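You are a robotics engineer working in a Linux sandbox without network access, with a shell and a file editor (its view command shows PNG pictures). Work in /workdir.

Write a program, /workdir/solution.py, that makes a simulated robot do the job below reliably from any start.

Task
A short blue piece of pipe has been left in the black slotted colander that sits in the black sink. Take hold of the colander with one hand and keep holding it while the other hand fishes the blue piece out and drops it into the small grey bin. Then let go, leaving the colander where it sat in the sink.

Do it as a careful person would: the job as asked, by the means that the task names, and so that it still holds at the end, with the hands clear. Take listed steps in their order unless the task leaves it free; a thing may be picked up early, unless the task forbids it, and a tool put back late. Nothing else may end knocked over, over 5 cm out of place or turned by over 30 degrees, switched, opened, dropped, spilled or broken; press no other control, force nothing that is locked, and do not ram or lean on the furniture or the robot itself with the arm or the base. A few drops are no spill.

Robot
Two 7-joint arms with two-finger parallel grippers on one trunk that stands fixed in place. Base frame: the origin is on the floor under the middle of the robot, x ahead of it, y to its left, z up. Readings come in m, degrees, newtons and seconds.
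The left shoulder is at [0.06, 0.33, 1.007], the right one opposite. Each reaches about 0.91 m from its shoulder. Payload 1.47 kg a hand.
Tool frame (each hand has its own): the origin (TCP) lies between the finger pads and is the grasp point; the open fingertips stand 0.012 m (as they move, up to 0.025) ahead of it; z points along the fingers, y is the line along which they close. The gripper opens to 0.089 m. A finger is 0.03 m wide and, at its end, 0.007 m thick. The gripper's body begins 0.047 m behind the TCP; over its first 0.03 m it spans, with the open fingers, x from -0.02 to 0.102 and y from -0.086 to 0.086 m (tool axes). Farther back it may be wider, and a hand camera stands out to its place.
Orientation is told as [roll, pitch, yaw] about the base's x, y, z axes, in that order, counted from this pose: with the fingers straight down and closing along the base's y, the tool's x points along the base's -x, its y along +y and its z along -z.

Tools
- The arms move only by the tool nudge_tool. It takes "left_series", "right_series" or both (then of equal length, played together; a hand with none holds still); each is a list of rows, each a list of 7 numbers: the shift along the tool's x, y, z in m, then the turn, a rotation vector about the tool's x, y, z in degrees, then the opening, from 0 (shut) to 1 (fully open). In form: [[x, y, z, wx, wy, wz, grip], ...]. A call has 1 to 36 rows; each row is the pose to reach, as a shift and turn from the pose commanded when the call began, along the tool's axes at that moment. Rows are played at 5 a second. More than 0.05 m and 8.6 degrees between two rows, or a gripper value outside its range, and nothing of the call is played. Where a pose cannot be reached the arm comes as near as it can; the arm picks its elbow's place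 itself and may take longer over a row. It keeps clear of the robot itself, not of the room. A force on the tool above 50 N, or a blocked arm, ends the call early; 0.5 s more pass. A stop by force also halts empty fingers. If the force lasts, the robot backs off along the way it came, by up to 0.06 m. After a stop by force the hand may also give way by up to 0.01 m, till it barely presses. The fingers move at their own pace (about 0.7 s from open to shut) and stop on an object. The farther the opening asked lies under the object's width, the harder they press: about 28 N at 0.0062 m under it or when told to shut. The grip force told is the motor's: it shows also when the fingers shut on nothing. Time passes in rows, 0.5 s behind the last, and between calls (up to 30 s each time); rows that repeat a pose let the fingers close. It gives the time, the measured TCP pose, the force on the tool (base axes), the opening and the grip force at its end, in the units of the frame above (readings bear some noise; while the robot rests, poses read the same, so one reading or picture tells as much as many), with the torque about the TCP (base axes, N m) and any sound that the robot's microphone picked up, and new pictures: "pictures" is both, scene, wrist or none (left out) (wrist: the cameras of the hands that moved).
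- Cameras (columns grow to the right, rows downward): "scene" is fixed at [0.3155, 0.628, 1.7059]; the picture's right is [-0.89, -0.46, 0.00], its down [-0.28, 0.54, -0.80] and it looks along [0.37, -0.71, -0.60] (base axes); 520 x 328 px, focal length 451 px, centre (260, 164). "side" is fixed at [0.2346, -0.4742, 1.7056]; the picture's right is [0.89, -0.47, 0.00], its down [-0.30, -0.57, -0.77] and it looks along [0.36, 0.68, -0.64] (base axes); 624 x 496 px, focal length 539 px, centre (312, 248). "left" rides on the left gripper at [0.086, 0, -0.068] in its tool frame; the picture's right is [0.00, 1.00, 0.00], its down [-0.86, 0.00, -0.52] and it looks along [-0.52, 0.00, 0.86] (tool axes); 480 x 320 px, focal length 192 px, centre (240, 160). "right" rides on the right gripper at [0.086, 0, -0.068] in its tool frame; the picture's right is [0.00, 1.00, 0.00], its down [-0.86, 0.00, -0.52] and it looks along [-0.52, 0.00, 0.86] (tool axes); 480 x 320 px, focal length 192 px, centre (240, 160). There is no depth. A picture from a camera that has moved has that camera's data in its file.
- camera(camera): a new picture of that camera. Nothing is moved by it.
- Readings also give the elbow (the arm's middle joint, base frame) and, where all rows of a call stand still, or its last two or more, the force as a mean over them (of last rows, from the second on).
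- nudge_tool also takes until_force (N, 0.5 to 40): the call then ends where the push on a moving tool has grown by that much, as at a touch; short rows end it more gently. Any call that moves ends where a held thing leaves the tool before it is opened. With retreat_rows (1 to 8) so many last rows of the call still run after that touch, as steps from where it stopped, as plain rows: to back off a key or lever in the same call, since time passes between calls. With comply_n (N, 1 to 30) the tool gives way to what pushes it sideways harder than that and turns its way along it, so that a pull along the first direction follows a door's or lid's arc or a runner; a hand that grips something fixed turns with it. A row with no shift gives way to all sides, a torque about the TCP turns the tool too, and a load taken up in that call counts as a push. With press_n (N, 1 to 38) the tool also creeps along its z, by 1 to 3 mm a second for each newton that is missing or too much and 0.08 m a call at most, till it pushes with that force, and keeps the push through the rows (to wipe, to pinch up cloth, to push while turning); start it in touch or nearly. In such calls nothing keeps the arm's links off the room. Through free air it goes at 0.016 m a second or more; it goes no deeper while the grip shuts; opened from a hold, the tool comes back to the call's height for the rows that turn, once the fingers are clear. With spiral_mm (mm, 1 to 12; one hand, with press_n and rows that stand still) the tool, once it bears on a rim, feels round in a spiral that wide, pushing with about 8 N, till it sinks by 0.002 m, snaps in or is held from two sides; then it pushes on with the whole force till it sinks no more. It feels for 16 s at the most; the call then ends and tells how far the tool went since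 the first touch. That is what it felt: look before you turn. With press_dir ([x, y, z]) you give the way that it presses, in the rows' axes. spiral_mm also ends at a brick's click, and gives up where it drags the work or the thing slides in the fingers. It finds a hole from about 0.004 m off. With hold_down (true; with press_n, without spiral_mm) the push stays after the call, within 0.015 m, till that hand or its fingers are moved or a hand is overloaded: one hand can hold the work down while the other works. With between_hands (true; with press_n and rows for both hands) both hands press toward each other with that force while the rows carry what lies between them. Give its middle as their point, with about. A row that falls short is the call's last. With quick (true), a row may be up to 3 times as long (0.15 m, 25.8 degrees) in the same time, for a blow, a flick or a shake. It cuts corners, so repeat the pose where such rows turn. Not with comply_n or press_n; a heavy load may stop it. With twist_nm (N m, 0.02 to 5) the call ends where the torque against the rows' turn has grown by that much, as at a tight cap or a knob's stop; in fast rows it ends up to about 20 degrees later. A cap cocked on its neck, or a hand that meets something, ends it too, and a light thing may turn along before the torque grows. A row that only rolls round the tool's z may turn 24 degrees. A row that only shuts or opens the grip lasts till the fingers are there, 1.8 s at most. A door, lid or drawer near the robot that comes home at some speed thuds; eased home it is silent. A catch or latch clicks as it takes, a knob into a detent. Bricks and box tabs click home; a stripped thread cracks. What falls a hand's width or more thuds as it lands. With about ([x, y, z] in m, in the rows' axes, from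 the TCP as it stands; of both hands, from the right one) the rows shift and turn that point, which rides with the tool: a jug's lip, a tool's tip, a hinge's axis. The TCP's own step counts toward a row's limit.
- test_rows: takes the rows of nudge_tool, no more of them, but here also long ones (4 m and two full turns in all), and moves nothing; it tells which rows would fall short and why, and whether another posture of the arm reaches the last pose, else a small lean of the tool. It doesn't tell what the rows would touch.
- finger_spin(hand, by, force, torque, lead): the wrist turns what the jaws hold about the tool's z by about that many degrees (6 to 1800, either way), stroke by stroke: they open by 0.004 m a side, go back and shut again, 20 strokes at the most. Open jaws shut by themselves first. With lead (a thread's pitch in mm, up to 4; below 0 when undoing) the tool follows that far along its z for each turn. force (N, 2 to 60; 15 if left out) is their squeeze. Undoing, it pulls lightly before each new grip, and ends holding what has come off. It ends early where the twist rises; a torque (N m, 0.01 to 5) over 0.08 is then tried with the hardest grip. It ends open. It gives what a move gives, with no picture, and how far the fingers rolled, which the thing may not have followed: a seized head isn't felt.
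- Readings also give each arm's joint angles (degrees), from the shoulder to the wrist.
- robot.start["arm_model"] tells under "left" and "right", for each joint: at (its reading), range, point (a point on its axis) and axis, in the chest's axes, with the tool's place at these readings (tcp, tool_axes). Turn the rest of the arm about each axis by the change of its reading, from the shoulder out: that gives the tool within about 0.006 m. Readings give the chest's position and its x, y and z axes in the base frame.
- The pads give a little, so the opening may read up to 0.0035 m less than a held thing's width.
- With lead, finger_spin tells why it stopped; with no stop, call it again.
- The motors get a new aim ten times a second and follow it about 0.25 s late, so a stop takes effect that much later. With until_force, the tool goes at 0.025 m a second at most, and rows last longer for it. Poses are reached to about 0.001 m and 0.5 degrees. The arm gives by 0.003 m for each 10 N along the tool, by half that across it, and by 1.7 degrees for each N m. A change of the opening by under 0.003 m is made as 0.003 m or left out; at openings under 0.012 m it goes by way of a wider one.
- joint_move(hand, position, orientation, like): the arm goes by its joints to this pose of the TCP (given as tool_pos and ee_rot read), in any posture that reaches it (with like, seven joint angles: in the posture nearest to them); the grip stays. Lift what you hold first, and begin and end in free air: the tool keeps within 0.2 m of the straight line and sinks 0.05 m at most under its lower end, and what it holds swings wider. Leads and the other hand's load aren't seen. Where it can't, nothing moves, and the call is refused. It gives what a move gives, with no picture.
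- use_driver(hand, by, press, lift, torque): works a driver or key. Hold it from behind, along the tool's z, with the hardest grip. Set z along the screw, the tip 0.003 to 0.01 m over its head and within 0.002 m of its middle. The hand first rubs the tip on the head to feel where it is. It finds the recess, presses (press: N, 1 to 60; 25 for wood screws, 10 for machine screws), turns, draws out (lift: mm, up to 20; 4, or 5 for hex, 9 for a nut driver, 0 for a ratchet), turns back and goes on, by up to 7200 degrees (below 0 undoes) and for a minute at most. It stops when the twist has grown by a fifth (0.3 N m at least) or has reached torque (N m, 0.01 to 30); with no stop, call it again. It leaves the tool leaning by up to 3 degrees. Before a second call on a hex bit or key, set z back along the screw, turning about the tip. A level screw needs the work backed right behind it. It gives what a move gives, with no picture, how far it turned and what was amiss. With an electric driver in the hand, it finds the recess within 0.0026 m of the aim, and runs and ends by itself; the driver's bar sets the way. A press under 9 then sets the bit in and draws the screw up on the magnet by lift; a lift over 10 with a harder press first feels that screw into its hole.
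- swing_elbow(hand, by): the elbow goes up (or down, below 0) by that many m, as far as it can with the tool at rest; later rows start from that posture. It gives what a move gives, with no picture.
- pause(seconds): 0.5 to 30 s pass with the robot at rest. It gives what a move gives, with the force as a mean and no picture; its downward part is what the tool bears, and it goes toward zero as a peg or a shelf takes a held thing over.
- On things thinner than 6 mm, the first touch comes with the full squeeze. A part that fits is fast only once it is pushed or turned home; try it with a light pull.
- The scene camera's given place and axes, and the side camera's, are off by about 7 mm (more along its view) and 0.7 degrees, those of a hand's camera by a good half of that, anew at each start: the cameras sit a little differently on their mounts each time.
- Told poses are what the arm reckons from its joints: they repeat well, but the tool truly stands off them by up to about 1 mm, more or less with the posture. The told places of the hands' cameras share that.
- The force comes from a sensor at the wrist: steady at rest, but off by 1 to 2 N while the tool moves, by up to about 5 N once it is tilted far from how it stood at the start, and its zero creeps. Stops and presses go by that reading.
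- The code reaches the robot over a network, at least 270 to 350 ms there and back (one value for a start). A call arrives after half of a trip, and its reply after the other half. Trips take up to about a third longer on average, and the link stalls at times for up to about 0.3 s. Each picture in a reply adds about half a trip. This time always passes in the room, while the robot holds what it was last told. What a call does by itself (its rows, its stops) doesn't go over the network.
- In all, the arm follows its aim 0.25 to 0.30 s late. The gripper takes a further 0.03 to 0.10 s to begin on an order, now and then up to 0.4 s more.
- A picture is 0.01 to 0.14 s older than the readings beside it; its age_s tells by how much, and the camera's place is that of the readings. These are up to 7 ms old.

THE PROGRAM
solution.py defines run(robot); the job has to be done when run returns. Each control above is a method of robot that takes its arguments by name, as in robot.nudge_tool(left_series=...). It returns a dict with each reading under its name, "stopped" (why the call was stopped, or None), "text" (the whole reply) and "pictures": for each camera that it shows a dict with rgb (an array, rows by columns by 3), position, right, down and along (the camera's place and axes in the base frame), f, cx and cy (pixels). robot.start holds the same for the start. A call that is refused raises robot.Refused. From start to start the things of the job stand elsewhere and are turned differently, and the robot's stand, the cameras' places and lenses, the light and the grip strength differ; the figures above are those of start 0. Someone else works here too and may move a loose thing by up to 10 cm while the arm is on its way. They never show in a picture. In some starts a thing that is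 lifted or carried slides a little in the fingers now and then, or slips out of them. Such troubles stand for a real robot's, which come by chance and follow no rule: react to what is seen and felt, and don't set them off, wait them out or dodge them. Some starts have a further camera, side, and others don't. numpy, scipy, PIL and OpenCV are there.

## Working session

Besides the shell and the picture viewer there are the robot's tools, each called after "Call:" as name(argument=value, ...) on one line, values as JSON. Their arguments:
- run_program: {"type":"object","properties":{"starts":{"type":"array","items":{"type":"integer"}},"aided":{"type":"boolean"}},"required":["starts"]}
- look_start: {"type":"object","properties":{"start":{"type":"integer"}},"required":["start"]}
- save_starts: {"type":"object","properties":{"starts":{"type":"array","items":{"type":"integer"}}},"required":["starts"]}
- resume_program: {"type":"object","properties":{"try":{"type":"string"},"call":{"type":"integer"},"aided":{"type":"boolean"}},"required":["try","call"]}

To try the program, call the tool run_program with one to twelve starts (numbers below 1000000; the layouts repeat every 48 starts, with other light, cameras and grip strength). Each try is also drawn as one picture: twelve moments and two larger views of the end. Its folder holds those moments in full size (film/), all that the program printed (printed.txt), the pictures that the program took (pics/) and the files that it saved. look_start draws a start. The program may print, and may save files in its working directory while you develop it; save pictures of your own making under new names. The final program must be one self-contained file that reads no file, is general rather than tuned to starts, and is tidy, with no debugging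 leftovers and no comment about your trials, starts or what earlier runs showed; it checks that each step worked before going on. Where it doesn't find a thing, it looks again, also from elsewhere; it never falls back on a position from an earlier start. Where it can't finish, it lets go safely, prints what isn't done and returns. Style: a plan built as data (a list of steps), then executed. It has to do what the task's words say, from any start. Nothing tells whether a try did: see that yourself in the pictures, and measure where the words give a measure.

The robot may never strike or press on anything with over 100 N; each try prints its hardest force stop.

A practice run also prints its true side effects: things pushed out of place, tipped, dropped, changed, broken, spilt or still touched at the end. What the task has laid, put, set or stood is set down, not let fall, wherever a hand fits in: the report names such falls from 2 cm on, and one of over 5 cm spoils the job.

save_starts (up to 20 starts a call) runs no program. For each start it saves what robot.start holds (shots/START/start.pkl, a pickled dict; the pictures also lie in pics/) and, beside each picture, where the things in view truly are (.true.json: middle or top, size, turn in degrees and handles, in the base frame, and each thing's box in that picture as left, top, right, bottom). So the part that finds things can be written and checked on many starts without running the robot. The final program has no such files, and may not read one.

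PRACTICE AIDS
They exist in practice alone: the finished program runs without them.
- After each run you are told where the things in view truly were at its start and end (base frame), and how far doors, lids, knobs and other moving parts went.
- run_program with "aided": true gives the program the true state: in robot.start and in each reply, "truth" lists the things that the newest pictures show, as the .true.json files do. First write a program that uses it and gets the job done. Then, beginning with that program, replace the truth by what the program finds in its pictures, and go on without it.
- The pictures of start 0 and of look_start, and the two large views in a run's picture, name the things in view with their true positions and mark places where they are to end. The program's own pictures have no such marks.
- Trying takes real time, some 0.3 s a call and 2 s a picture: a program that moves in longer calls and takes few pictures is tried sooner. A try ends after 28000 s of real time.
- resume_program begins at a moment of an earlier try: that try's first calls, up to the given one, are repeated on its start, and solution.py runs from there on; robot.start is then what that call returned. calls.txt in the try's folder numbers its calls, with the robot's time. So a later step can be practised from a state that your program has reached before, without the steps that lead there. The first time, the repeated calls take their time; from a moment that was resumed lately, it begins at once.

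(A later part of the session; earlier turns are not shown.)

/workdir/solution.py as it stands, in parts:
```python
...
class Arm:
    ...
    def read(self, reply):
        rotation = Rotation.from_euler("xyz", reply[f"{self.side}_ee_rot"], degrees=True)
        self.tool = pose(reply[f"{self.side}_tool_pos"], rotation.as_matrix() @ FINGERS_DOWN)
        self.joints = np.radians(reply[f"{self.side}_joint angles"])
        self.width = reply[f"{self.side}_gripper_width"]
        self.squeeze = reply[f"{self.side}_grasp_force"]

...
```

```bash
cd /workdir && cat src/p1.py
```

```text
"""Hold the colander with one hand while the other moves the blue pipe into the grey bin.

The file has five parts: geometry, a model of the arms, vision, the choice of grasps and
paths, and the job itself, which is a list of steps (PLAN) that run() works through.
Lengths are in metres and poses are 4 x 4 matrices in the robot's base frame.
"""
import collections
import contextlib
import itertools
from dataclasses import dataclass, replace
from typing import Callable

import cv2
import numpy as np
from scipy.optimize import minimize
from scipy.spatial.transform import Rotation

# ------------------------------------------------------------------------------ geometry

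X, Y, Z = np.eye(3)
FINGERS_DOWN = np.diag([-1.0, 1.0, -1.0])


def turn(axis, degrees):
    """Rotation matrices about one axis, one for each angle."""
    vectors = np.multiply.outer(np.radians(degrees), axis)
    return from_rotvec(vectors)


def from_rotvec(vectors):
    flat = Rotation.from_rotvec(np.reshape(vectors, (-1, 3))).as_matrix()
    return flat.reshape(np.shape(vectors) + (3,))


def to_rotvec(rotations):
    flat = Rotation.from_matrix(np.reshape(rotations, (-1, 3, 3))).as_rotvec()
    return flat.reshape(np.shape(rotations)[:-1])


def pose(position, rotation):
    position = np.asarray(position, float)
    out = np.zeros(np.broadcast_shapes(position.shape[:-1], rotation.shape[:-2]) + (4, 4))
    out[..., :3, :3], out[..., :3, 3], out[..., 3, 3] = rotation, position, 1.0
    return out


def flat_pose(x, y, yaw):
    return pose([x, y, 0.0], turn(Z, yaw))


def yaw_of(frame):
    return np.degrees(np.arctan2(frame[1, 0], frame[0, 0]))


def shifted(frames, shift):
    return pose(frames[..., :3, 3] + shift, frames[..., :3, :3])


def place(frames, points):
    """Points given in the frames' own axes, told in the base frame."""
    return np.asarray(points) @ frames[..., :3, :3].swapaxes(-1, -2) + frames[..., None, :3, 3]


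def local(frame, points):
    """Points of the base frame, told in one frame's own axes."""
    return (points - frame[:3, 3]) @ frame[:3, :3]


def between(first, last, shares):
    """Poses on the straight way from first to last; the shares make a new axis."""
    shares = np.asarray(shares)[:, None]
    shift = (last[..., :3, 3] - first[..., :3, 3])[..., None, :]
    spin = to_rotvec(last[..., :3, :3] @ first[..., :3, :3].swapaxes(-1, -2))[..., None, :]
    return pose(first[..., None, :3, 3] + shares * shift,
                from_rotvec(shares * spin) @ first[..., None, :3, :3])


def gap(first, last):
    """Distance (m) and angle (degrees) between two poses."""
    spin = to_rotvec(first[:3, :3].T @ last[:3, :3])
    return np.linalg.norm(last[:3, 3] - first[:3, 3]), np.degrees(np.linalg.norm(spin))


def aligned(frame, earlier):
    """The frame, or the same turned half round if that is nearer to the earlier one."""
    if frame[:3, 0] @ earlier[:3, 0] < 0:
        return pose(frame[:3, 3], turn(Z, 180) @ frame[:3, :3])
    return frame


def near(frame, other, distance, degrees):
    shift, angle = gap(frame, other)
    return shift < distance and angle < degrees


def grid(*values):
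    """Every combination of the values, as one array for each argument."""
    return np.array(list(itertools.product(*values)), float).T


@dataclass(frozen=True)
class Outline:
    """A level rectangle with round corners, centred on its thing's frame."""
    half_x: float
    half_y: float
    corner: float
    z: float

    def outside(self, points):
        """Signed level distance from the outline."""
        dx = np.abs(points[..., 0]) - (self.half_x - self.corner)
        dy = np.abs(points[..., 1]) - (self.half_y - self.corner)
        beyond = np.hypot(np.maximum(dx, 0), np.maximum(dy, 0))
        return beyond + np.minimum(np.maximum(dx, dy), 0) - self.corner

    def samples(self, step):
        """Points along the straight sides, and the sides' directions there."""
        points, tangents = [], []
        for along, across, length, offset in ((X, Y, self.half_x, self.half_y),
                                              (Y, X, self.half_y, self.half_x)):
            span = length - self.corner
            for side, s in itertools.product((-1, 1), np.linspace(-span, span, int(2 * span / step))):
                points.append(s * along + side * offset * across + self.z * Z)
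                tangents.append(along)
        return np.array(points), np.array(tangents)

    def grown(self, by):
        return Outline(self.half_x + by, self.half_y + by, max(self.corner + by, 0.0), self.z)


def prism(level, z, bottom, top):
    """Signed distance from an upright prism, given the level distance from its section."""
    upright = np.maximum(z - top, bottom - z)
    beyond = np.hypot(np.maximum(level, 0), np.maximum(upright, 0))
    return beyond + np.minimum(np.maximum(level, upright), 0)


# Measures of the workplace and the things in it. Where they stand is found in the pictures.
# The sink's frame has x along its length and y toward its front, where the robot stands.
BENCH_TOP = 0.900
BENCH = Outline(0.400, 0.335, 0.0, BENCH_TOP)
SINK_FLANGE = Outline(0.262, 0.190, 0.012, 1.140)
SINK_BODY = Outline(0.225, 0.175, 0.030, 1.140)
SINK_MOUTH = Outline(0.215, 0.165, 0.030, 1.140)
SINK_FLOOR = 1.061
SIDE_WALL, SIDE_WALL_SKEW, CABINET = -0.418, 0.1, 0.85
COLANDER_RIM = Outline(0.1283, 0.0983, 0.020, 1.183)
COLANDER_FLOOR = 1.065
BIN_RIM = Outline(0.054, 0.064, 0.008, 0.950)
BIN_FOOT = Outline(0.050, 0.060, 0.004, BENCH_TOP)
BIN_FLOOR = 0.904
WALL = 0.004
PIPE_LENGTH, PIPE_RADIUS = 0.046, 0.0105

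# ---------------------------------------------------------------------------------- arms

TRUNK_RADIUS, STAND_TOP = 0.05, 0.76
FULL_OPENING = 0.089
FULL_REACH = 0.649
WRIST_BEHIND_TCP, WRIST_OFFSET = 0.247, 0.076
CAMERA_AT = np.array([0.086, 0.0, -0.068])
CAMERA_LEAN = 31.0

# Balls that cover the right arm when all its joints read 0: link, x, y, z from the shoulder,
# radius. The left arm is its mirror image.
LINK_BALLS = np.array([
    (0, 0, 0, -0.2, 0.05), (0, 0, 0, -0.1, 0.055), (0, 0, 0, 0, 0.058),
    (1, 0, 0.08, 0, 0.05), (1, 0, 0.08, 0.1, 0.05), (1, 0, 0, 0.1, 0.048),
    (1, 0, 0, 0.16, 0.046), (1, 0, 0, 0.21, 0.046),
    (2, 0.03, 0, 0.26, 0.048), (2, 0.053, 0.03, 0.293, 0.048), (2, 0.053, -0.02, 0.293, 0.048),
    (3, 0.053, -0.07, 0.293, 0.045), (3, 0.015, -0.07, 0.335, 0.043),
    (3, -0.025, -0.06, 0.38, 0.046), (3, -0.025, 0, 0.39, 0.045), (3, -0.025, 0, 0.44, 0.044),
    (4, -0.025, -0.005, 0.49, 0.043), (4, -0.025, -0.035, 0.54, 0.04),
    (4, -0.025, -0.058, 0.585, 0.038), (4, -0.025, -0.06, 0.636, 0.04),
    (5, -0.025, 0.025, 0.636, 0.043), (5, -0.025, -0.01, 0.636, 0.043),
    (5, -0.065, 0, 0.64, 0.043)])
BELOW_WRIST = LINK_BALLS[:, 0] < 5

# Balls of the hand in the tool frame: x, y, z, radius.
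PALM_BALLS = np.array([
    (0, 0, -0.07, 0.023), (0, -0.032, -0.07, 0.023), (0, 0.032, -0.07, 0.023),
    (0, -0.022, -0.1, 0.031), (0, 0.022, -0.1, 0.031), (0, -0.008, -0.13, 0.037),
    (0, 0.008, -0.13, 0.037), (0, 0, -0.165, 0.039), (0, -0.047, -0.165, 0.012),
    (0, 0.047, -0.165, 0.012), (0, 0, -0.2, 0.04), (0, 0, -0.247, 0.044),
    (-0.042, 0, -0.102, 0.018), (-0.053, -0.01, -0.088, 0.006), (-0.053, 0.01, -0.088, 0.006),
    (-0.053, -0.01, -0.116, 0.006), (-0.053, 0.01, -0.116, 0.006)])
CAMERA_BALLS = np.array([(0.06, 0, -0.1, 0.008), (0.089, 0, -0.078, 0.019)])


def link_angle(width):
    """How far the fingers' links stand out from the tool's z at this opening."""
    return np.arcsin((width / 2 - 0.009) / 0.055)


def tip_ahead(width):
    """How far the fingertips stand ahead of the TCP at this opening."""
    return 0.055 * np.cos(link_angle(width)) - 0.030


def finger_balls(width, side):
    pad, tip, knuckle = width / 2, tip_ahead(width), link_angle(width) + np.radians(30)
    balls = [(edge * (0.015 - r), pad + r, tip - back, r) for edge in (-1, 1)
             for r, back in ((0.0035, 0.0035), (0.0045, 0.018), (0.007, 0.036))]
    balls += [(0, pad + 0.018, tip - 0.054, 0.014),
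              (0, 0.035 + 0.046 * np.sin(knuckle), 0.046 * np.cos(knuckle) - 0.091, 0.009)]
    return np.array(balls) * (1, side, 1, 1)


def hand_balls(width):
    return np.vstack([finger_balls(width, -1), finger_balls(width, 1), PALM_BALLS, CAMERA_BALLS])


def spacing(centres, radii, other_centres, other_radii):
    """The narrowest gap between two sets of balls (the first may come in a batch)."""
    a, b = centres.astype(np.float32), other_centres.astype(np.float32)
    squares = (a * a).sum(-1)[..., None] - 2 * a @ b.swapaxes(-1, -2) + (b * b).sum(-1)[..., None, :]
    gaps = np.sqrt(np.maximum(squares, 0)) - np.add.outer(radii, other_radii).astype(np.float32)
    return gaps.min((-1, -2))


class Arm:
    """Kinematics and latest readings of one arm."""

    def __init__(self, side, start):
        model = start["arm_model"][side]
        chest = pose(start["chest position"], np.array(start["chest axes"]).T)
        self.side = side
        self.points = place(chest, model["point"])
        self.axes = np.array(model["axis"]) @ chest[:3, :3].T
        self.axes /= np.linalg.norm(self.axes, axis=1, keepdims=True)
        self.shoulder = self.points[0]
        self.at, self.range = np.radians(model["at"]), np.radians(model["range"])
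        self.tool_at = chest @ pose(model["tcp"], np.array(model["tool_axes"]).T)
        self.twists = np.zeros((7, 4, 4))
        self.twists[:, :3, :3] = np.cross(np.eye(3), self.axes[:, None])
        self.twists[:, :3, 3] = np.cross(self.points, self.axes)
        self.links = LINK_BALLS[:, 0].astype(int)
        upright = self.shoulder + LINK_BALLS[:, 1:4] * (1, -1 if side == "left" else 1, 1)
        back = np.linalg.inv(self.frames(np.zeros(7)))[self.links]
        self.link_centres = place(back, upright[:, None])
        self.opening = FULL_OPENING
        self.read(start)

    def read(self, reply):
        rotation = Rotation.from_euler("xyz", reply[f"{self.side}_ee_rot"], degrees=True)
        self.tool = pose(reply[f"{self.side}_tool_pos"], rotation.as_matrix() @ FINGERS_DOWN)
        self.joints = np.radians(reply[f"{self.side}_joint angles"])
        self.width = reply[f"{self.side}_gripper_width"]
        self.squeeze = reply[f"{self.side}_grasp_force"]

    def frames(self, joints):
        """How each link has moved from where the model was told."""
        angles = (joints - self.at)[..., None, None]
        moves = (np.eye(4) + np.sin(angles) * self.twists
                 + (1 - np.cos(angles)) * (self.twists @ self.twists))
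        for i in range(1, 7):
            moves[..., i, :, :] = moves[..., i - 1, :, :] @ moves[..., i, :, :]
        return moves

    def balls(self, joints, hand):
        """Centres and radii of the balls of the whole arm, links first."""
        frames = self.frames(joints)
        links = place(frames[..., self.links, :, :], self.link_centres)[..., 0, :]
        rest = place(frames[..., -1, :, :] @ self.tool_at, hand[:, :3])
        return np.concatenate([links, rest], -2), np.r_[LINK_BALLS[:, 4], hand[:, 3]]

    def spare_reach(self, tools):
        """How much nearer the wrist is to the shoulder than the stretched arm would put it."""
        axis = tools[..., :3, 2]
        wrist = tools[..., :3, 3] - WRIST_BEHIND_TCP * axis - self.shoulder
        along = (wrist * axis).sum(-1)
        across = np.linalg.norm(wrist - along[..., None] * axis, axis=-1)
        return FULL_REACH - np.hypot(along, across - WRIST_OFFSET)

    def follow(self, paths, joints):
        """The joints with which the arm would follow each path from the given ones, moving
        them least, and by how much it would miss each pose."""
        joints, found, misses = np.broadcast_to(joints, (len(paths), 7)), [], []
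        for aim in paths.swapaxes(0, 1):
            for _ in range(3):
                frames = self.frames(joints)
                tool = frames[:, -1] @ self.tool_at
                rest = aim[:, :3, :3] @ tool[:, :3, :3].swapaxes(1, 2)
                spin = (rest - rest.swapaxes(1, 2))[:, (2, 0, 1), (1, 2, 0)] / 2
                error = np.hstack([aim[:, :3, 3] - tool[:, :3, 3], 0.2 * spin])
                axes = (frames[..., :3, :3] @ self.axes[..., None])[..., 0]
                levers = tool[:, None, :3, 3] - place(frames, self.points[:, None])[..., 0, :]
                rates = np.concatenate([np.cross(axes, levers), 0.2 * axes], -1)
                normal = rates.swapaxes(1, 2) @ rates + 2e-5 * np.eye(6)
                step = (rates @ np.linalg.solve(normal, error[..., None]))[..., 0]
                joints = joints + np.clip(step, -0.4, 0.4)
            found.append(joints)
            misses.append(np.linalg.norm(error, axis=1))
        return np.stack(found, 1), np.stack(misses, 1)

    def spare_angle(self, joints):
        """Degrees left to the nearest joint stop, or to the stretched elbow."""
        stops = np.minimum(joints - self.range[:, 0], self.range[:, 1] - joints).min(-1)
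        return np.minimum(np.degrees(stops), np.degrees(joints[..., 3]) - 30)
```

```bash
cd /workdir && ./build.sh && cat build.sh && awk 'length>120' solution.py | wc -l && grep -nE "truth|pickle|open\(|imwrite|\.save|debug|DEV|TODO|start [0-9]" solution.py; python3 -c "import ast,sys;ast.parse(open('solution.py').read());print('parses')"; python3 -m pyflakes solution.py 2>&1 | head; tail -22 solution.py; ls runs | sed -E 's/.*start//' | sort -n | uniq | awk '$1>=6000' | head; cp solution.py solution_clean_041.py; md5sum solution.py
```

```text
#!/bin/bash
cd /workdir
python - "$@" <<'PY'
import sys
s="\n\n\n".join(open(f'src/p{i}.py').read().strip('\n') for i in(1,2,3,4))+"\n"
if 'dev' in sys.argv: s+=open('src/dev.py').read()
open('solution.py','w').write(s)
PY
python -c "import solution"
0
parses
python3.13: No module named pyflakes
    Step("confirm that the pipe is in the bin", Job.check_pipe_in_bin, Job.find_pipe, tries=2),
    Step("confirm that the colander is in its place", Job.check_colander, Job.put_colander_back),
]


def run(robot):
    job, failures, index = Job(robot), collections.Counter(), 0
    while index < len(PLAN):
        step = PLAN[index]
        try:
            if not (step.unless and step.unless(job)):
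                step.action(job)
            index += 1
        except (Setback, robot.Refused) as trouble:
            print(f"Could not {step.aim}: {trouble}.")
            failures[step] += 1
            if failures[step] == step.tries:
                job.give_up()
                print("Not done: " + "; ".join(step.aim for step in PLAN[index:]) + ".")
                return
            index = [step.action for step in PLAN].index(step.back_to)
    print("Done: the pipe is in the bin and the colander is where it sat.")
5cbd25b09e6fc79eba2246d2a49365de  solution.py
```

```bash
cd /workdir && cat src/p2.py
```

```text
# -------------------------------------------------------------------------------- vision

BALL_SPOKES = grid(*[(-1, 1)] * 3).T * 0.75
FIXED_CAMERA_WEIGHT, LEAST_SIGHT, CONFIRMED = 0.6, 0.15, 0.15

# Edges of an open finger that the hand's own camera sees, in the tool frame.
FINGER_EDGES = np.array([
    [(-0.0147, 0.0444, 0.008), (-0.0147, 0.0444, -0.024)],
    [(0.0146, 0.0444, 0.007), (0.0146, 0.0444, -0.024)],
    [(-0.012, 0.0444, 0.010), (0.012, 0.0444, 0.010)],
    [(-0.012, 0.0444, -0.0266), (0.012, 0.0444, -0.0266)],
    [(0.016, 0.0512, 0.009), (0.016, 0.0514, -0.007)],
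    [(0.016, 0.0521, -0.008), (0.016, 0.0521, -0.028)],
    [(0.016, 0.0464, 0.007), (0.016, 0.0464, -0.027)],
    [(0.016, 0.046, 0.0094), (0.016, 0.051, 0.0094)]])
FINGER_SCREW, SCREW_RADIUS = np.array([0.013, 0.0555, -0.0339]), 0.0045


class View:
    """One picture with its camera, and maps of its edges and colours."""

    def __init__(self, picture, weight=1.0):
        self.position = np.array(picture["position"], float)
        self.axes = np.array([picture["right"], picture["down"], picture["along"]], float)
        self.focal, self.middle = picture["f"], np.array([picture["cx"], picture["cy"]]) - 0.5
        self.weight = weight
        colours = cv2.GaussianBlur(np.log(picture["rgb"].astype(np.float32) + 12), (0, 0), 0.8)
        smooth = cv2.GaussianBlur(picture["rgb"].astype(np.float32), (0, 0), 0.8) + 6
        self.blue = np.maximum(np.log(smooth[..., 2] / smooth[..., :2].mean(2)) - 0.05, 0)
        self.seen = np.ones(self.blue.shape, np.float32)
        light, warmth = colours.mean(2), colours[..., 0] - colours[..., 2]
        light -= np.percentile(light, 85)
        wood = (warmth / max(np.percentile(warmth, 85), 0.45) - 0.35) / 0.3
        self.tones = np.dstack([wood, (-0.9 - light) / 0.4, (light + 0.6) / 0.4]).clip(0, 1).astype(np.float32)
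        slope = cv2.Sobel(colours, -1, 1, 0) + 1j * cv2.Sobel(colours, -1, 0, 1)
        squared = (slope ** 2).sum(2)
        tensor = np.dstack([squared.real, squared.imag, (np.abs(slope) ** 2).sum(2)])
        tensor = cv2.GaussianBlur(tensor.astype(np.float32), (0, 0), 0.8)
        grain = 6 * np.median(tensor[..., 2])
        self.edges = tensor[..., :2] / (tensor[..., 2:] + grain)

    def project(self, points):
        """Pixels of the points; those behind the camera fall outside the picture."""
        seen = (points - self.position) @ self.axes.T
        pixels = self.middle + self.focal * seen[..., :2] / np.maximum(seen[..., 2:], 0.01)
        return np.where(seen[..., 2:] > 0.01, pixels, -1e4)

    def on_level(self, pixels, z):
        """Where the pixels' rays come down to a height (the camera's place if it is lower)."""
        ways = (pixels - self.middle) / self.focal @ self.axes[:2] + self.axes[2]
        return self.position + ways * min(z - self.position[2], 0) / np.minimum(ways[..., 2:], -1e-6)

    def through(self, outline, frame):
        """A mask of the pixels whose rays pass through an outline."""
        pixels = np.dstack(np.indices(self.seen.shape)[::-1])
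        return outline.outside(local(frame, self.on_level(pixels, outline.z))) < 0

    def silhouette(self, points):
        """A mask of the convex body that the points span."""
        mask = np.zeros(self.seen.shape, np.uint8)
        pixels = self.project(points)
        pixels = pixels[np.abs(pixels).max(1) < 5e3]
        if len(pixels) > 2:
            hull = cv2.convexHull(np.round(pixels * 16).astype(np.int32))
            cv2.fillConvexPoly(mask, hull, 1, cv2.LINE_8, 4)
        return mask > 0

    def hide(self, centres, radii):
        """Leaves out the part of the picture that these balls, taken as one body, cover."""
        points = centres[:, None] + radii[:, None, None] * BALL_SPOKES
        self.seen[self.silhouette(points.reshape(-1, 3))] = 0

    def sample(self, image, points):
        """Values of a map at points that come as rows and columns; 0 out of the picture."""
        pixels = self.project(points).astype(np.float32)
        return cv2.remap(image, pixels[..., 0], pixels[..., 1], cv2.INTER_LINEAR)

    def sight(self, points, sink=None):
        """How much this view counts for each point: 0 where an arm or the sink hides it."""
        away = self.position - points
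        share = self.sample(self.seen, points) * self.weight * (0.4 / np.linalg.norm(away, axis=-1))
        if sink is not None:
            for outline, z in ((SINK_FLANGE, SINK_FLANGE.z), (SINK_BODY, SINK_FLOOR)):
                crossing = points + away * np.clip((z - points[..., 2:]) / away[..., 2:], 0, 1)
                share[(outline.outside(local(sink, crossing)) < 0) & (self.position[2] > z)] = 0
        return share

    def edge_fit(self, points, tangents):
        """Up to 1 where an edge runs along the tangent, down to -1 where one runs across."""
        step = (self.project(points + 0.001 * tangents) - self.project(points)) @ (1, 1j)
        edges = self.sample(self.edges, points) @ (1, 1j)
        return -(edges * np.conj(step) ** 2).real / (np.abs(step) ** 2 + 1e-9)


def mount_error(picture, tool):
    """How far a hand's camera sits off its told place (tool axes), seen from the open fingers."""
    shares = np.linspace(0, 1, 12)[:, None, None]
    spans = FINGER_EDGES[:, 1] - FINGER_EDGES[:, 0]
    spokes = turn(X, np.arange(0, 360, 10)) @ Y
    points = np.vstack([*(FINGER_EDGES[:, 0] + shares * spans), FINGER_SCREW + SCREW_RADIUS * spokes])
    tangents = np.vstack([np.tile(spans / np.linalg.norm(spans, axis=1)[:, None], (12, 1)),
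                          np.cross(X, spokes)])
    points, tangents = (np.vstack([a, a * (1, -1, 1)]) for a in (points, tangents))
    view, best = View(picture), np.zeros(3)
    for span, count in ((0.012, 21), (0.0012, 7)):
        errors = best + grid(*[np.linspace(-span, span, count)] * 3).T
        fit = view.edge_fit(place(tool, points - errors[:, None]), tangents @ tool[:3, :3].T)
        best = errors[fit.mean(1).argmax()]
    return best


@dataclass(frozen=True)
class Look:
    """How an open, rectangular thing appears. Each cue is an outline, the first of them its top,
    with what an edge, wood, darkness and brightness count for along it. The thing is sought on
    a grid of the given cell size."""
    cues: tuple
    cell: float


SINK_LOOK = Look(((SINK_FLANGE, 1.0, 0, 0, 0), (SINK_MOUTH, 1.0, 0, 0, 0),
                  (SINK_FLANGE.grown(-0.015), 0, -0.8, 0, 0), (SINK_FLANGE.grown(-0.06), 0, -0.7, 0, 0),
                  (SINK_FLANGE.grown(0.02), 0, 0.7, 0, 0)), 0.01)
COLANDER_LOOK = Look(((COLANDER_RIM.grown(0.0017), 1.0, 0, 0, 0), (COLANDER_RIM.grown(-0.0017), 1.0, 0, 0, 0),
                      (COLANDER_RIM.grown(-0.012), 0, -1.0, 0, -0.5)), 0.004)
BIN_LOOK = Look(((BIN_RIM.grown(0.001), 1.0, 0, 0, 0), (BIN_RIM.grown(-0.0015), 1.0, -0.3, -0.3, 0),
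                 (BIN_RIM.grown(-0.007), 0, -0.9, 0, 0), (BIN_RIM.grown(-0.032), 0, -0.6, -0.6, 0),
                 (BIN_RIM.grown(0.008), 0, 0.45, 0, 0), (BIN_FOOT.grown(-0.008), 0, -0.6, 0, 0),
                 (BIN_FOOT.grown(0.010), 0, 0.35, 0, 0)), 0.004)
SHADED_BIN_LOOK = Look(tuple((outline, edge, wood, 0, 0) for outline, edge, wood, *_ in BIN_LOOK.cues), 0.004)


@dataclass(frozen=True)
class Area:
    """A rectangle in which a thing is sought, and the yaws that are tried there."""
    x: float
    y: float
    half_x: float
    half_y: float
    yaws: range


# The first is told in the base frame, the others in the sink's.
BEFORE_THE_ROBOT = Area(0.65, 0.0, 0.3, 0.5, range(0, 180, 4))
IN_THE_SINK = Area(0.0, 0.0, 0.1, 0.07, range(-30, 31, 3))
BEFORE_THE_SINK = Area(0.04, 0.25, 0.36, 0.12, range(0, 180, 6))


def top_view(views, points, sink):
    """Edges (two maps), wood, darkness and brightness that the views show on a level grid."""
    maps, cover = 0, LEAST_SIGHT
    for view in views:
        sight = view.sight(points, sink)
        edges = view.sample(view.edges, points) @ (1, 1j)
        normal = np.exp(0.5j * np.angle(edges))
        pixels = view.project(points) @ (1, 1j)
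        level = sum(unit * (np.gradient(pixels, axis=axis) * np.conj(normal)).real
                    for unit, axis in ((1, 1), (1j, 0)))
        edges = -np.abs(edges) * np.exp(2j * np.angle(level))
        maps = maps + sight[..., None] * np.dstack([edges.real, edges.imag, view.sample(view.tones, points)])
        cover = cover + sight[..., None]
    return (maps / cover).astype(np.float32)


def search(views, look, area, frame, sink):
    """For each yaw, the scores and poses of the likeliest places in an area of a frame."""
    top, cell, frame = look.cues[0][0], look.cell, frame @ flat_pose(area.x, area.y, 0)
    pad = int((np.hypot(top.half_x, top.half_y) + 0.03) / cell)

    def level_grid(columns, rows):
        x, y = np.meshgrid(np.arange(-columns, columns + 1), np.arange(-rows, rows + 1))
        return np.dstack([x * cell, y * cell, np.full(x.shape, top.z)])

    cells = level_grid(int(area.half_x / cell) + pad, int(area.half_y / cell) + pad)
    maps, patch = top_view(views, place(frame, cells), sink), level_grid(pad, pad)
    for yaw in area.yaws:
        own, template = patch @ turn(Z, yaw), 0
        lengthwise = np.abs(own[..., 1]) - top.half_y > np.abs(own[..., 0]) - top.half_x
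        course = np.where(lengthwise, 1, -1) * np.exp(2j * np.radians(yaw))
        for outline, edge, *tones in (cue for cue in look.cues if cue[0].z == top.z):
            line = np.exp(-(outline.outside(own) / cell) ** 2)[..., None]
            worth = np.dstack([edge * course.real, edge * course.imag, np.ones(own.shape) * tones])
            template = template + worth * line / line.sum()
        template = template.astype(np.float32)
        scores = sum(cv2.matchTemplate(maps[..., i], template[..., i], cv2.TM_CCORR) for i in range(5))
        for _ in range(2):
            row, column = np.unravel_index(scores.argmax(), scores.shape)
            yield scores[row, column], frame @ flat_pose(*cells[row + pad, column + pad, :2], yaw)
            cv2.circle(scores, (int(column), int(row)), 4, -9.0, -1)


def refine(views, look, frame, sink):
    """The nearby pose that fits the views best, and its score."""
    samples = [outline.samples(look.cell) for outline, *_ in look.cues]
    points, tangents = (np.vstack(a)[None] for a in zip(*samples))
    worth = np.vstack([np.tile(cue[1:], (len(own), 1)) / len(own) for cue, (own, _) in zip(look.cues, samples)])
    sights = np.array([view.sight(place(frame, points), sink) for view in views])
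    sights /= sights.sum(0) + LEAST_SIGHT

    def moved(step):
        return frame @ flat_pose(*step[:2] * look.cell / 2, step[2])

    def misfit(step):
        guess = moved(step)
        spots, ways = place(guess, points), tangents @ guess[:3, :3].T
        return -sum((np.dstack([view.edge_fit(spots, ways), view.sample(view.tones, spots)])
                     * worth * sight[..., None]).sum() for view, sight in zip(views, sights))

    start = min(grid(*[(-1.5, 0, 1.5)] * 3).T, key=misfit)
    result = minimize(misfit, start, method="Nelder-Mead",
                      options={"initial_simplex": start + 0.7 * np.eye(4, 3), "xatol": 0.1, "fatol": 0.005})
    return moved(result.x), -result.fun


def locate(views, look, area, frame, last_seen=None, sink=None):
    """The pose of a thing in an area of a frame, and how well the views bear it out. A fit
    that only confirms the place at which the thing was last seen counts for more."""
    guesses = [] if last_seen is None else [last_seen]
    for _, guess in sorted(search(views, look, area, frame, sink), key=lambda found: -found[0]):
        apart = (gap(guess, other) for other in guesses)
        if len(guesses) < 5 and all(shift > 2 * look.cell or 8 < angle < 172 for shift, angle in apart):
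            guesses.append(guess)
    fits = [refine(views, look, guess, sink) for guess in guesses]
    if last_seen is not None:
        fits = [(aligned(found, last_seen), score) for found, score in fits]
        fits = [(found, score + CONFIRMED * near(found, last_seen, 0.012, 5)) for found, score in fits]
    return max(fits, key=lambda fit: fit[1])


PIPE_HULL = np.vstack([end * PIPE_LENGTH / 2 * X + PIPE_RADIUS * turn(X, np.arange(0, 360, 20)) @ Y
                       for end in (-1, 1)])


def blue_spots(view, area, height):
    """Up to two spots on a surface that look bluer than their surroundings."""
    radius = int(view.focal * PIPE_RADIUS / max(view.position[2] - height, 0.1)) + 1
    contrast = cv2.blur(view.blue, (radius + 1,) * 2) - cv2.blur(view.blue, (8 * radius + 1,) * 2)
    contrast *= view.seen * area
    for _ in range(2):
        _, peak, _, pixel = cv2.minMaxLoc(contrast)
        if peak > 0.13:
            yield view.on_level(np.array(pixel), height + PIPE_RADIUS) - PIPE_RADIUS * Z
        cv2.circle(contrast, pixel, 4 * radius, 0, -1)


def share_in_sight(view, area, pipe):
    """How much of the pipe falls within an area of the picture and is not hidden by an arm."""
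    points = np.vstack([PIPE_HULL * (share, 0.7, 0.7) for share in (0.25, 0.75)])
    return view.sample(view.seen * area, place(pipe, points)[None]).mean()


def fit_pipe(view, area, spot):
    """The pose of the pipe (x along it), lying or standing near a spot on a floor, that covers
    the blue in an area of the picture best, and how well the two overlap."""
    zoom = 3
    reach = int(view.focal * PIPE_LENGTH / np.linalg.norm(spot - view.position)) + 8
    middle, size = view.project(spot + PIPE_RADIUS * Z), (2 * reach * zoom,) * 2
    to_crop = np.c_[zoom * np.eye(2), zoom * (reach - middle)]
    seen = cv2.warpAffine(view.seen * area, to_crop, size)
    blue = cv2.warpAffine(view.blue, to_crop, size)
    blue -= np.percentile(blue[seen > 0], 60)
    nearby_peak = cv2.dilate(blue, np.ones((5 * zoom,) * 2, np.uint8))
    nearby_peak = np.maximum(nearby_peak, max(0.6 * nearby_peak[reach * zoom, reach * zoom], 0.26))
    blue = np.clip(4 * blue / nearby_peak - 1.2, 0, 1) * seen

    def posed(step, upright):
        return pose(spot + (*0.002 * step[:2], PIPE_LENGTH / 2 if upright else PIPE_RADIUS),
                    turn(Y, -90) if upright else turn(Z, 10 * step[2]))

    def misfit(step, upright):
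        pixels = (view.project(place(posed(step, upright), PIPE_HULL)) - middle + reach) * zoom
        body = np.zeros(size, np.uint8)
        cv2.fillConvexPoly(body, cv2.convexHull(np.round(pixels * 16).astype(np.int32)), 1, cv2.LINE_8, 4)
        shared = (blue * body).sum()
        return -shared / (blue.sum() + (seen * body).sum() - shared + 1)

    fits = []
    for upright, turns in ((False, np.arange(0, 18, 1.5)), (True, (0,))):
        start = min(grid((-5, 0, 5), (-5, 0, 5), turns).T, key=lambda step: misfit(step, upright))
        result = minimize(misfit, start, args=(upright,), method="Nelder-Mead",
                          options={"initial_simplex": start + 1.5 * np.eye(4, 3), "xatol": 0.05, "fatol": 0.002})
        fits.append((posed(result.x, upright), -result.fun - 0.1 * upright))
    found, overlap = max(fits, key=lambda fit: fit[1])
    return found, overlap * min(share_in_sight(view, area, found) / 0.9, 1.0)
```

Call:
run_program(starts=[7008,7009,7010,7011,7012,7013,7014,7015,7016,7017,7018,7019])

```text
start 7008: the program ran to its end; ended at 108 s after 51 calls; force stops 0; side effects: none; picture: runs/041_start7008/film.png
truly, at the start (base frame, m): sink colander middle [0.693, 0.113, 1.122], turned 135.0 degrees; pipe offcut middle [0.714, 0.134, 1.076], turned 135.0 degrees; parts bin middle [0.495, -0.041, 0.925], turned -58.0 degrees; flanged sink middle [0.665, 0.17, 1.097], turned 135.0 degrees
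truly, at the end (base frame, m): sink colander middle [0.691, 0.112, 1.122], turned 136.0 degrees; pipe offcut middle [0.497, -0.044, 0.915], turned 166.0 degrees; parts bin middle [0.495, -0.041, 0.925], turned -58.0 degrees; flanged sink middle [0.665, 0.17, 1.097], turned 135.0 degrees; foam packing block middle [0.711, 0.3, 1.111]; sink bowl middle [0.661, 0.173, 0.977], turned 135.0 degrees
Could not lift the pipe out: the left hand was stopped on its way up: stopped in row 9 (left hand): the held thing left the tool; the commanded pose is now the measured one.
Done: the pipe is in the bin and the colander is where it sat.

start 7009: the program ran to its end; ended at 100 s after 42 calls; force stops 0; side effects: none; picture: runs/041_start7009/film.png
truly, at the start (base frame, m): sink colander middle [0.67, -0.26, 1.122], turned 90.0 degrees; pipe offcut middle [0.7, -0.26, 1.076], turned 90.0 degrees; parts bin middle [0.42, -0.246, 0.925], turned 160.0 degrees
truly, at the end (base frame, m): sink colander middle [0.668, -0.26, 1.122], turned 90.0 degrees; pipe offcut middle [0.418, -0.247, 0.915], turned 119.0 degrees; parts bin middle [0.42, -0.246, 0.925], turned 160.0 degrees; flanged sink middle [0.69, -0.2, 1.097], turned 90.0 degrees; foam packing block middle [0.815, -0.14, 1.111]; sink bowl middle [0.69, -0.195, 0.977], turned 90.0 degrees; drain kit carton middle [0.75, 0.084, 0.957], turned 90.0 degrees
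Done: the pipe is in the bin and the colander is where it sat.

start 7010: the program ran to its end; ended at 92 s after 40 calls; force stops 0; side effects: none; picture: runs/041_start7010/film.png
truly, at the start (base frame, m): sink colander middle [0.62, -0.26, 1.122], turned 90.0 degrees; pipe offcut middle [0.65, -0.26, 1.076], turned 90.0 degrees; parts bin middle [0.384, -0.049, 0.925], turned 67.0 degrees; flanged sink middle [0.64, -0.2, 1.097], turned 90.0 degrees
truly, at the end (base frame, m): sink colander middle [0.62, -0.26, 1.122], turned 90.0 degrees; pipe offcut middle [0.381, -0.05, 0.915], turned 57.0 degrees; parts bin middle [0.384, -0.049, 0.925], turned 67.0 degrees; flanged sink middle [0.64, -0.2, 1.097], turned 90.0 degrees; foam packing block middle [0.765, -0.14, 1.111]; sink bowl middle [0.64, -0.195, 0.977], turned 90.0 degrees; drain kit carton middle [0.7, 0.084, 0.957], turned 90.0 degrees
Done: the pipe is in the bin and the colander is where it sat.

start 7011: the program ran to its end; ended at 94 s after 41 calls; force stops 0; side effects: none; picture: runs/041_start7011/film.png
truly, at the start (base frame, m): sink colander middle [0.62, -0.26, 1.122], turned 90.0 degrees; pipe offcut middle [0.65, -0.26, 1.076], turned 90.0 degrees; parts bin middle [0.389, -0.153, 0.925], turned -159.0 degrees; flanged sink middle [0.64, -0.2, 1.097], turned 90.0 degrees
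truly, at the end (base frame, m): sink colander middle [0.619, -0.259, 1.122], turned 90.0 degrees; pipe offcut middle [0.389, -0.156, 0.915], turned 119.0 degrees; parts bin middle [0.389, -0.153, 0.925], turned -159.0 degrees; flanged sink middle [0.64, -0.2, 1.097], turned 90.0 degrees; foam packing block middle [0.765, -0.14, 1.111]; sink bowl middle [0.64, -0.195, 0.977], turned 90.0 degrees; drain kit carton middle [0.7, 0.084, 0.957], turned 90.0 degrees
Done: the pipe is in the bin and the colander is where it sat.

start 7012: the program ran to its end; ended at 88 s after 41 calls; force stops 0; side effects: none; picture: runs/041_start7012/film.png
truly, at the start (base frame, m): sink colander middle [0.62, -0.26, 1.122], turned 90.0 degrees; pipe offcut middle [0.65, -0.26, 1.076], turned 90.0 degrees; parts bin middle [0.38, -0.259, 0.925], turned -53.0 degrees; flanged sink middle [0.64, -0.2, 1.097], turned 90.0 degrees
truly, at the end (base frame, m): sink colander middle [0.619, -0.262, 1.122], turned 90.0 degrees; pipe offcut middle [0.382, -0.263, 0.915], turned -87.0 degrees; parts bin middle [0.38, -0.259, 0.925], turned -53.0 degrees; flanged sink middle [0.64, -0.2, 1.097], turned 90.0 degrees; foam packing block middle [0.765, -0.14, 1.111]; sink bowl middle [0.64, -0.195, 0.977], turned 90.0 degrees
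Done: the pipe is in the bin and the colander is where it sat.

start 7013: the program ran to its end; ended at 84 s after 41 calls; force stops 0; side effects: none; picture: runs/041_start7013/film.png
truly, at the start (base frame, m): sink colander middle [0.62, -0.26, 1.122], turned 90.0 degrees; pipe offcut middle [0.65, -0.26, 1.076], turned 90.0 degrees; parts bin middle [0.373, -0.256, 0.925], turned -107.0 degrees; flanged sink middle [0.64, -0.2, 1.097], turned 90.0 degrees
truly, at the end (base frame, m): sink colander middle [0.619, -0.263, 1.122], turned 90.0 degrees; pipe offcut middle [0.381, -0.251, 0.915], turned -72.0 degrees; parts bin middle [0.373, -0.256, 0.925], turned -107.0 degrees; flanged sink middle [0.64, -0.2, 1.097], turned 90.0 degrees; foam packing block middle [0.765, -0.14, 1.111]; sink bowl middle [0.64, -0.195, 0.977], turned 90.0 degrees
Done: the pipe is in the bin and the colander is where it sat.

start 7014: the program ran to its end; ended at 87 s after 42 calls; force stops 0; side effects: none; picture: runs/041_start7014/film.png
truly, at the start (base frame, m): sink colander middle [0.67, -0.21, 1.122], turned 90.0 degrees; pipe offcut middle [0.7, -0.21, 1.076], turned 90.0 degrees; parts bin middle [0.436, -0.213, 0.925], turned -110.0 degrees
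truly, at the end (base frame, m): sink colander middle [0.666, -0.211, 1.122], turned 88.0 degrees; pipe offcut middle [0.439, -0.219, 0.915], turned -60.0 degrees; parts bin middle [0.436, -0.213, 0.925], turned -110.0 degrees; flanged sink middle [0.69, -0.15, 1.097], turned 90.0 degrees; foam packing block middle [0.815, -0.09, 1.111]; sink bowl middle [0.69, -0.145, 0.977], turned 90.0 degrees
Done: the pipe is in the bin and the colander is where it sat.

start 7015: the program ran to its end; ended at 100 s after 44 calls; force stops 0; side effects: none; picture: runs/041_start7015/film.png
truly, at the start (base frame, m): sink colander middle [0.67, -0.26, 1.122], turned 90.0 degrees; pipe offcut middle [0.7, -0.26, 1.076], turned 90.0 degrees; parts bin middle [0.421, -0.23, 0.925], turned -101.0 degrees
truly, at the end (base frame, m): sink colander middle [0.669, -0.26, 1.122], turned 90.0 degrees; pipe offcut middle [0.426, -0.224, 0.915], turned -59.0 degrees; parts bin middle [0.421, -0.23, 0.925], turned -101.0 degrees; flanged sink middle [0.69, -0.2, 1.097], turned 90.0 degrees; foam packing block middle [0.815, -0.14, 1.111]; sink bowl middle [0.69, -0.195, 0.977], turned 90.0 degrees
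Done: the pipe is in the bin and the colander is where it sat.

start 7016: the program ran to its end; ended at 113 s after 49 calls; force stops 0; side effects: none; picture: runs/041_start7016/film.png
truly, at the start (base frame, m): sink colander middle [0.62, -0.26, 1.122], turned 90.0 degrees; pipe offcut middle [0.65, -0.26, 1.076], turned 90.0 degrees; parts bin middle [0.379, 0.012, 0.925], turned -3.0 degrees
truly, at the end (base frame, m): sink colander middle [0.62, -0.26, 1.122], turned 90.0 degrees; pipe offcut middle [0.375, 0.011, 0.915], turned 128.0 degrees; parts bin middle [0.379, 0.012, 0.925], turned -3.0 degrees; flanged sink middle [0.64, -0.2, 1.097], turned 90.0 degrees; foam packing block middle [0.765, -0.14, 1.111]; sink bowl middle [0.64, -0.195, 0.977], turned 90.0 degrees; drain kit carton middle [0.7, 0.084, 0.957], turned 90.0 degrees
Could not grip the pipe: it is not seen where it was before.
Done: the pipe is in the bin and the colander is where it sat.

start 7017: the program ran to its end; ended at 104 s after 43 calls; force stops 0; side effects: none; picture: runs/041_start7017/film.png
truly, at the start (base frame, m): sink colander middle [0.62, -0.26, 1.122], turned 90.0 degrees; pipe offcut middle [0.65, -0.26, 1.076], turned 90.0 degrees; parts bin middle [0.372, -0.14, 0.925], turned 169.0 degrees; flanged sink middle [0.64, -0.2, 1.097], turned 90.0 degrees
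truly, at the end (base frame, m): sink colander middle [0.619, -0.262, 1.122], turned 89.0 degrees; pipe offcut middle [0.37, -0.143, 0.915], turned 135.0 degrees; parts bin middle [0.372, -0.14, 0.925], turned 169.0 degrees; flanged sink middle [0.64, -0.2, 1.097], turned 90.0 degrees; foam packing block middle [0.765, -0.14, 1.111]; sink bowl middle [0.64, -0.195, 0.977], turned 90.0 degrees
Done: the pipe is in the bin and the colander is where it sat.

start 7018: the program ran to its end; ended at 99 s after 42 calls; force stops 0; side effects: none; picture: runs/041_start7018/film.png
truly, at the start (base frame, m): sink colander middle [0.67, -0.21, 1.122], turned 90.0 degrees; pipe offcut middle [0.7, -0.21, 1.076], turned 90.0 degrees; parts bin middle [0.418, -0.172, 0.925], turned -29.0 degrees; flanged sink middle [0.69, -0.15, 1.097], turned 90.0 degrees
truly, at the end (base frame, m): sink colander middle [0.67, -0.21, 1.122], turned 90.0 degrees; pipe offcut middle [0.414, -0.176, 0.915], turned 101.0 degrees; parts bin middle [0.418, -0.172, 0.925], turned -29.0 degrees; flanged sink middle [0.69, -0.15, 1.097], turned 90.0 degrees; foam packing block middle [0.815, -0.09, 1.111]; sink bowl middle [0.69, -0.145, 0.977], turned 90.0 degrees
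Done: the pipe is in the bin and the colander is where it sat.

start 7019: the program ran to its end; ended at 92 s after 40 calls; force stops 0; side effects: none; picture: runs/041_start7019/film.png
truly, at the start (base frame, m): sink colander middle [0.62, -0.26, 1.122], turned 90.0 degrees; pipe offcut middle [0.65, -0.26, 1.076], turned 90.0 degrees; parts bin middle [0.375, 0.028, 0.925], turned 6.0 degrees
truly, at the end (base frame, m): sink colander middle [0.621, -0.261, 1.122], turned 89.0 degrees; pipe offcut middle [0.368, 0.019, 0.915], turned 149.0 degrees; parts bin middle [0.375, 0.028, 0.925], turned 6.0 degrees; flanged sink middle [0.64, -0.2, 1.097], turned 90.0 degrees; foam packing block middle [0.765, -0.14, 1.111]; sink bowl middle [0.64, -0.195, 0.977], turned 90.0 degrees; drain kit carton middle [0.7, 0.084, 0.957], turned 90.0 degrees
Done: the pipe is in the bin and the colander is where it sat.
```

View /workdir/runs/041_start7008/film.png

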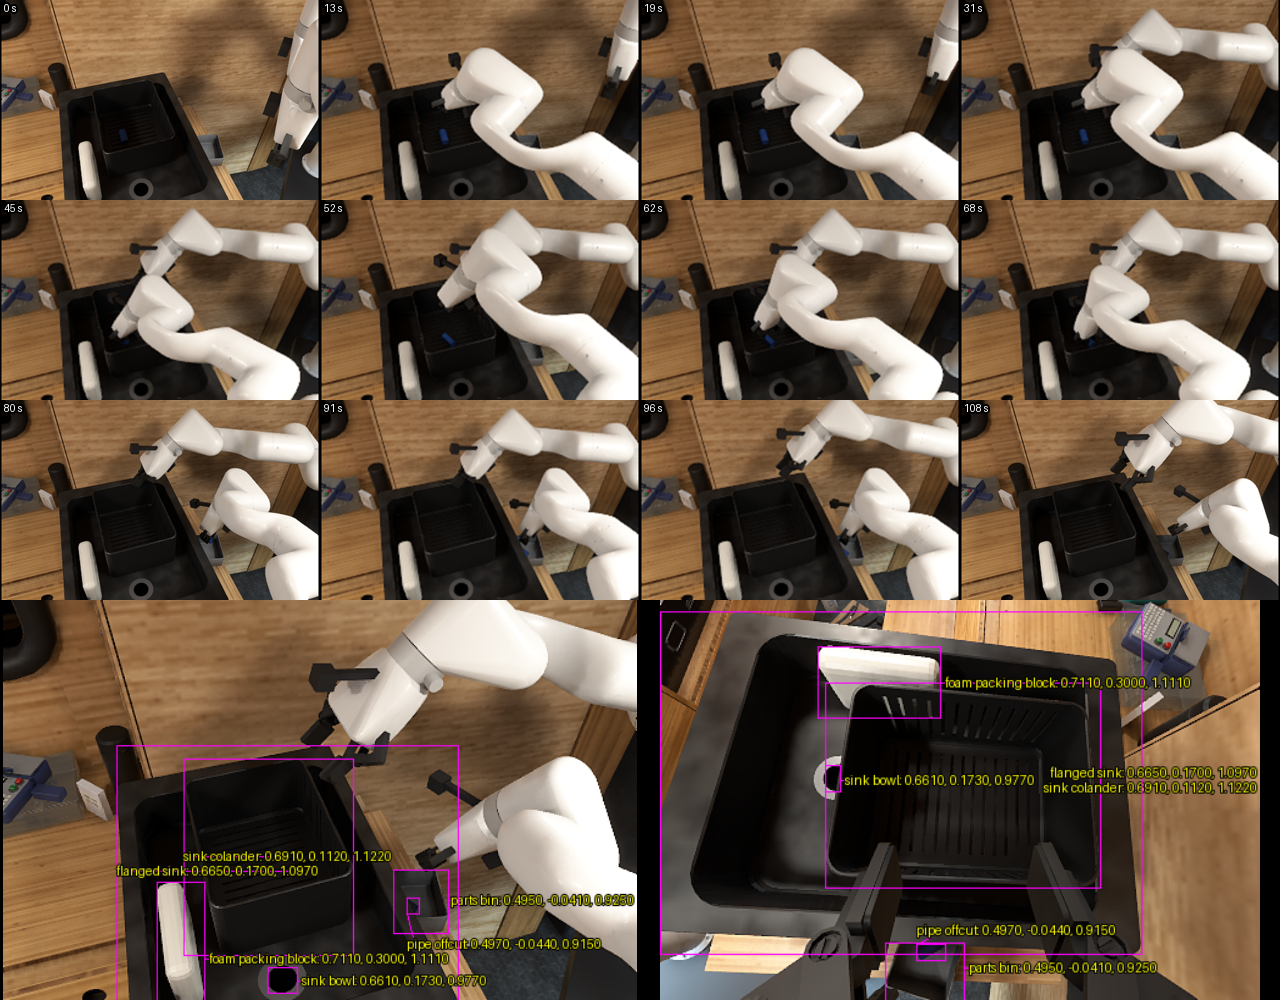

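View /workdir/runs/041_start7016/film.png

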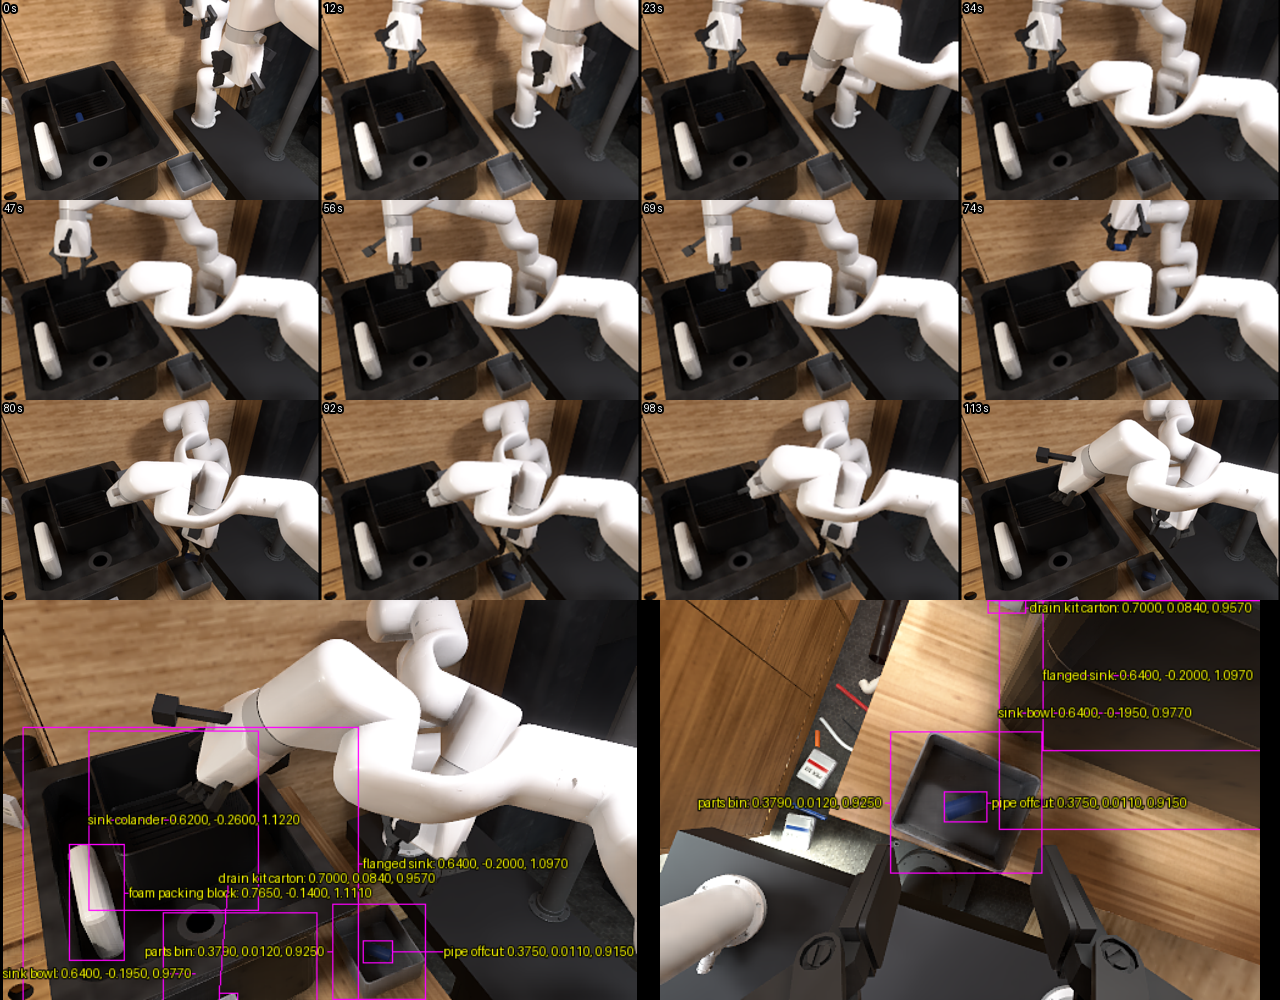

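```bash
cd /workdir && cat sheet.py; ls runs/041_start7016/pics | grep png | tr '\n' ' '; echo; ls runs/041_start7008/pics | grep png | tr '\n' ' '; echo; grep -l "left the tool\|slipped" runs/*/printed.txt | tr '\n' ' '; ls runs | wc -l
```

```text
from PIL import Image, ImageDraw
import numpy as np, sys
def sheet(items,out,cols=3):
    ims=[]
    for d,n in items:
        im=Image.open(f'runs/{d}/pics/{n}.png').convert('RGB')
        a=(np.asarray(im)/255.)**0.7*255
        im=Image.fromarray(a.astype('uint8')).resize((480,320))
        ImageDraw.Draw(im).text((4,4),d+' '+n,fill=(255,255,0))
        ims.append(im)
    rows=(len(ims)+cols-1)//cols
    S=Image.new('RGB',(480*cols,320*rows))
    for i,im in enumerate(ims): S.paste(im,(480*(i%cols),320*(i//cols)))
    S.save(out)
000_left.png 000_right.png 000_scene.png 000_side.png 001_left.png 002_right.png 003_scene.png 004_side.png 008_right.png 009_right.png 015_left.png 016_right.png 024_right.png 026_right.png 029_right.png 033_right.png 035_right.png 044_right.png 046_scene.png 047_side.png 050_right.png 053_right.png 063_right.png 064_left.png 
000_left.png 000_right.png 000_scene.png 000_side.png 001_left.png 002_right.png 003_scene.png 004_side.png 008_left.png 009_left.png 014_left.png 015_right.png 023_left.png 025_left.png 033_left.png 037_left.png 040_left.png 047_left.png 048_scene.png 049_side.png 052_left.png 055_left.png 065_left.png 066_right.png 
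runs/009_start0/printed.txt runs/014_start47/printed.txt runs/015_start8/printed.txt runs/017_start10/printed.txt runs/017_start16/printed.txt runs/017_start7/printed.txt runs/017_start9/printed.txt runs/023_start1076/printed.txt runs/026_start2031/printed.txt runs/027_start2041/printed.txt runs/039_start3016/printed.txt runs/040_start3022/printed.txt runs/040_start3026/printed.txt runs/041_start7008/printed.txt 225
```

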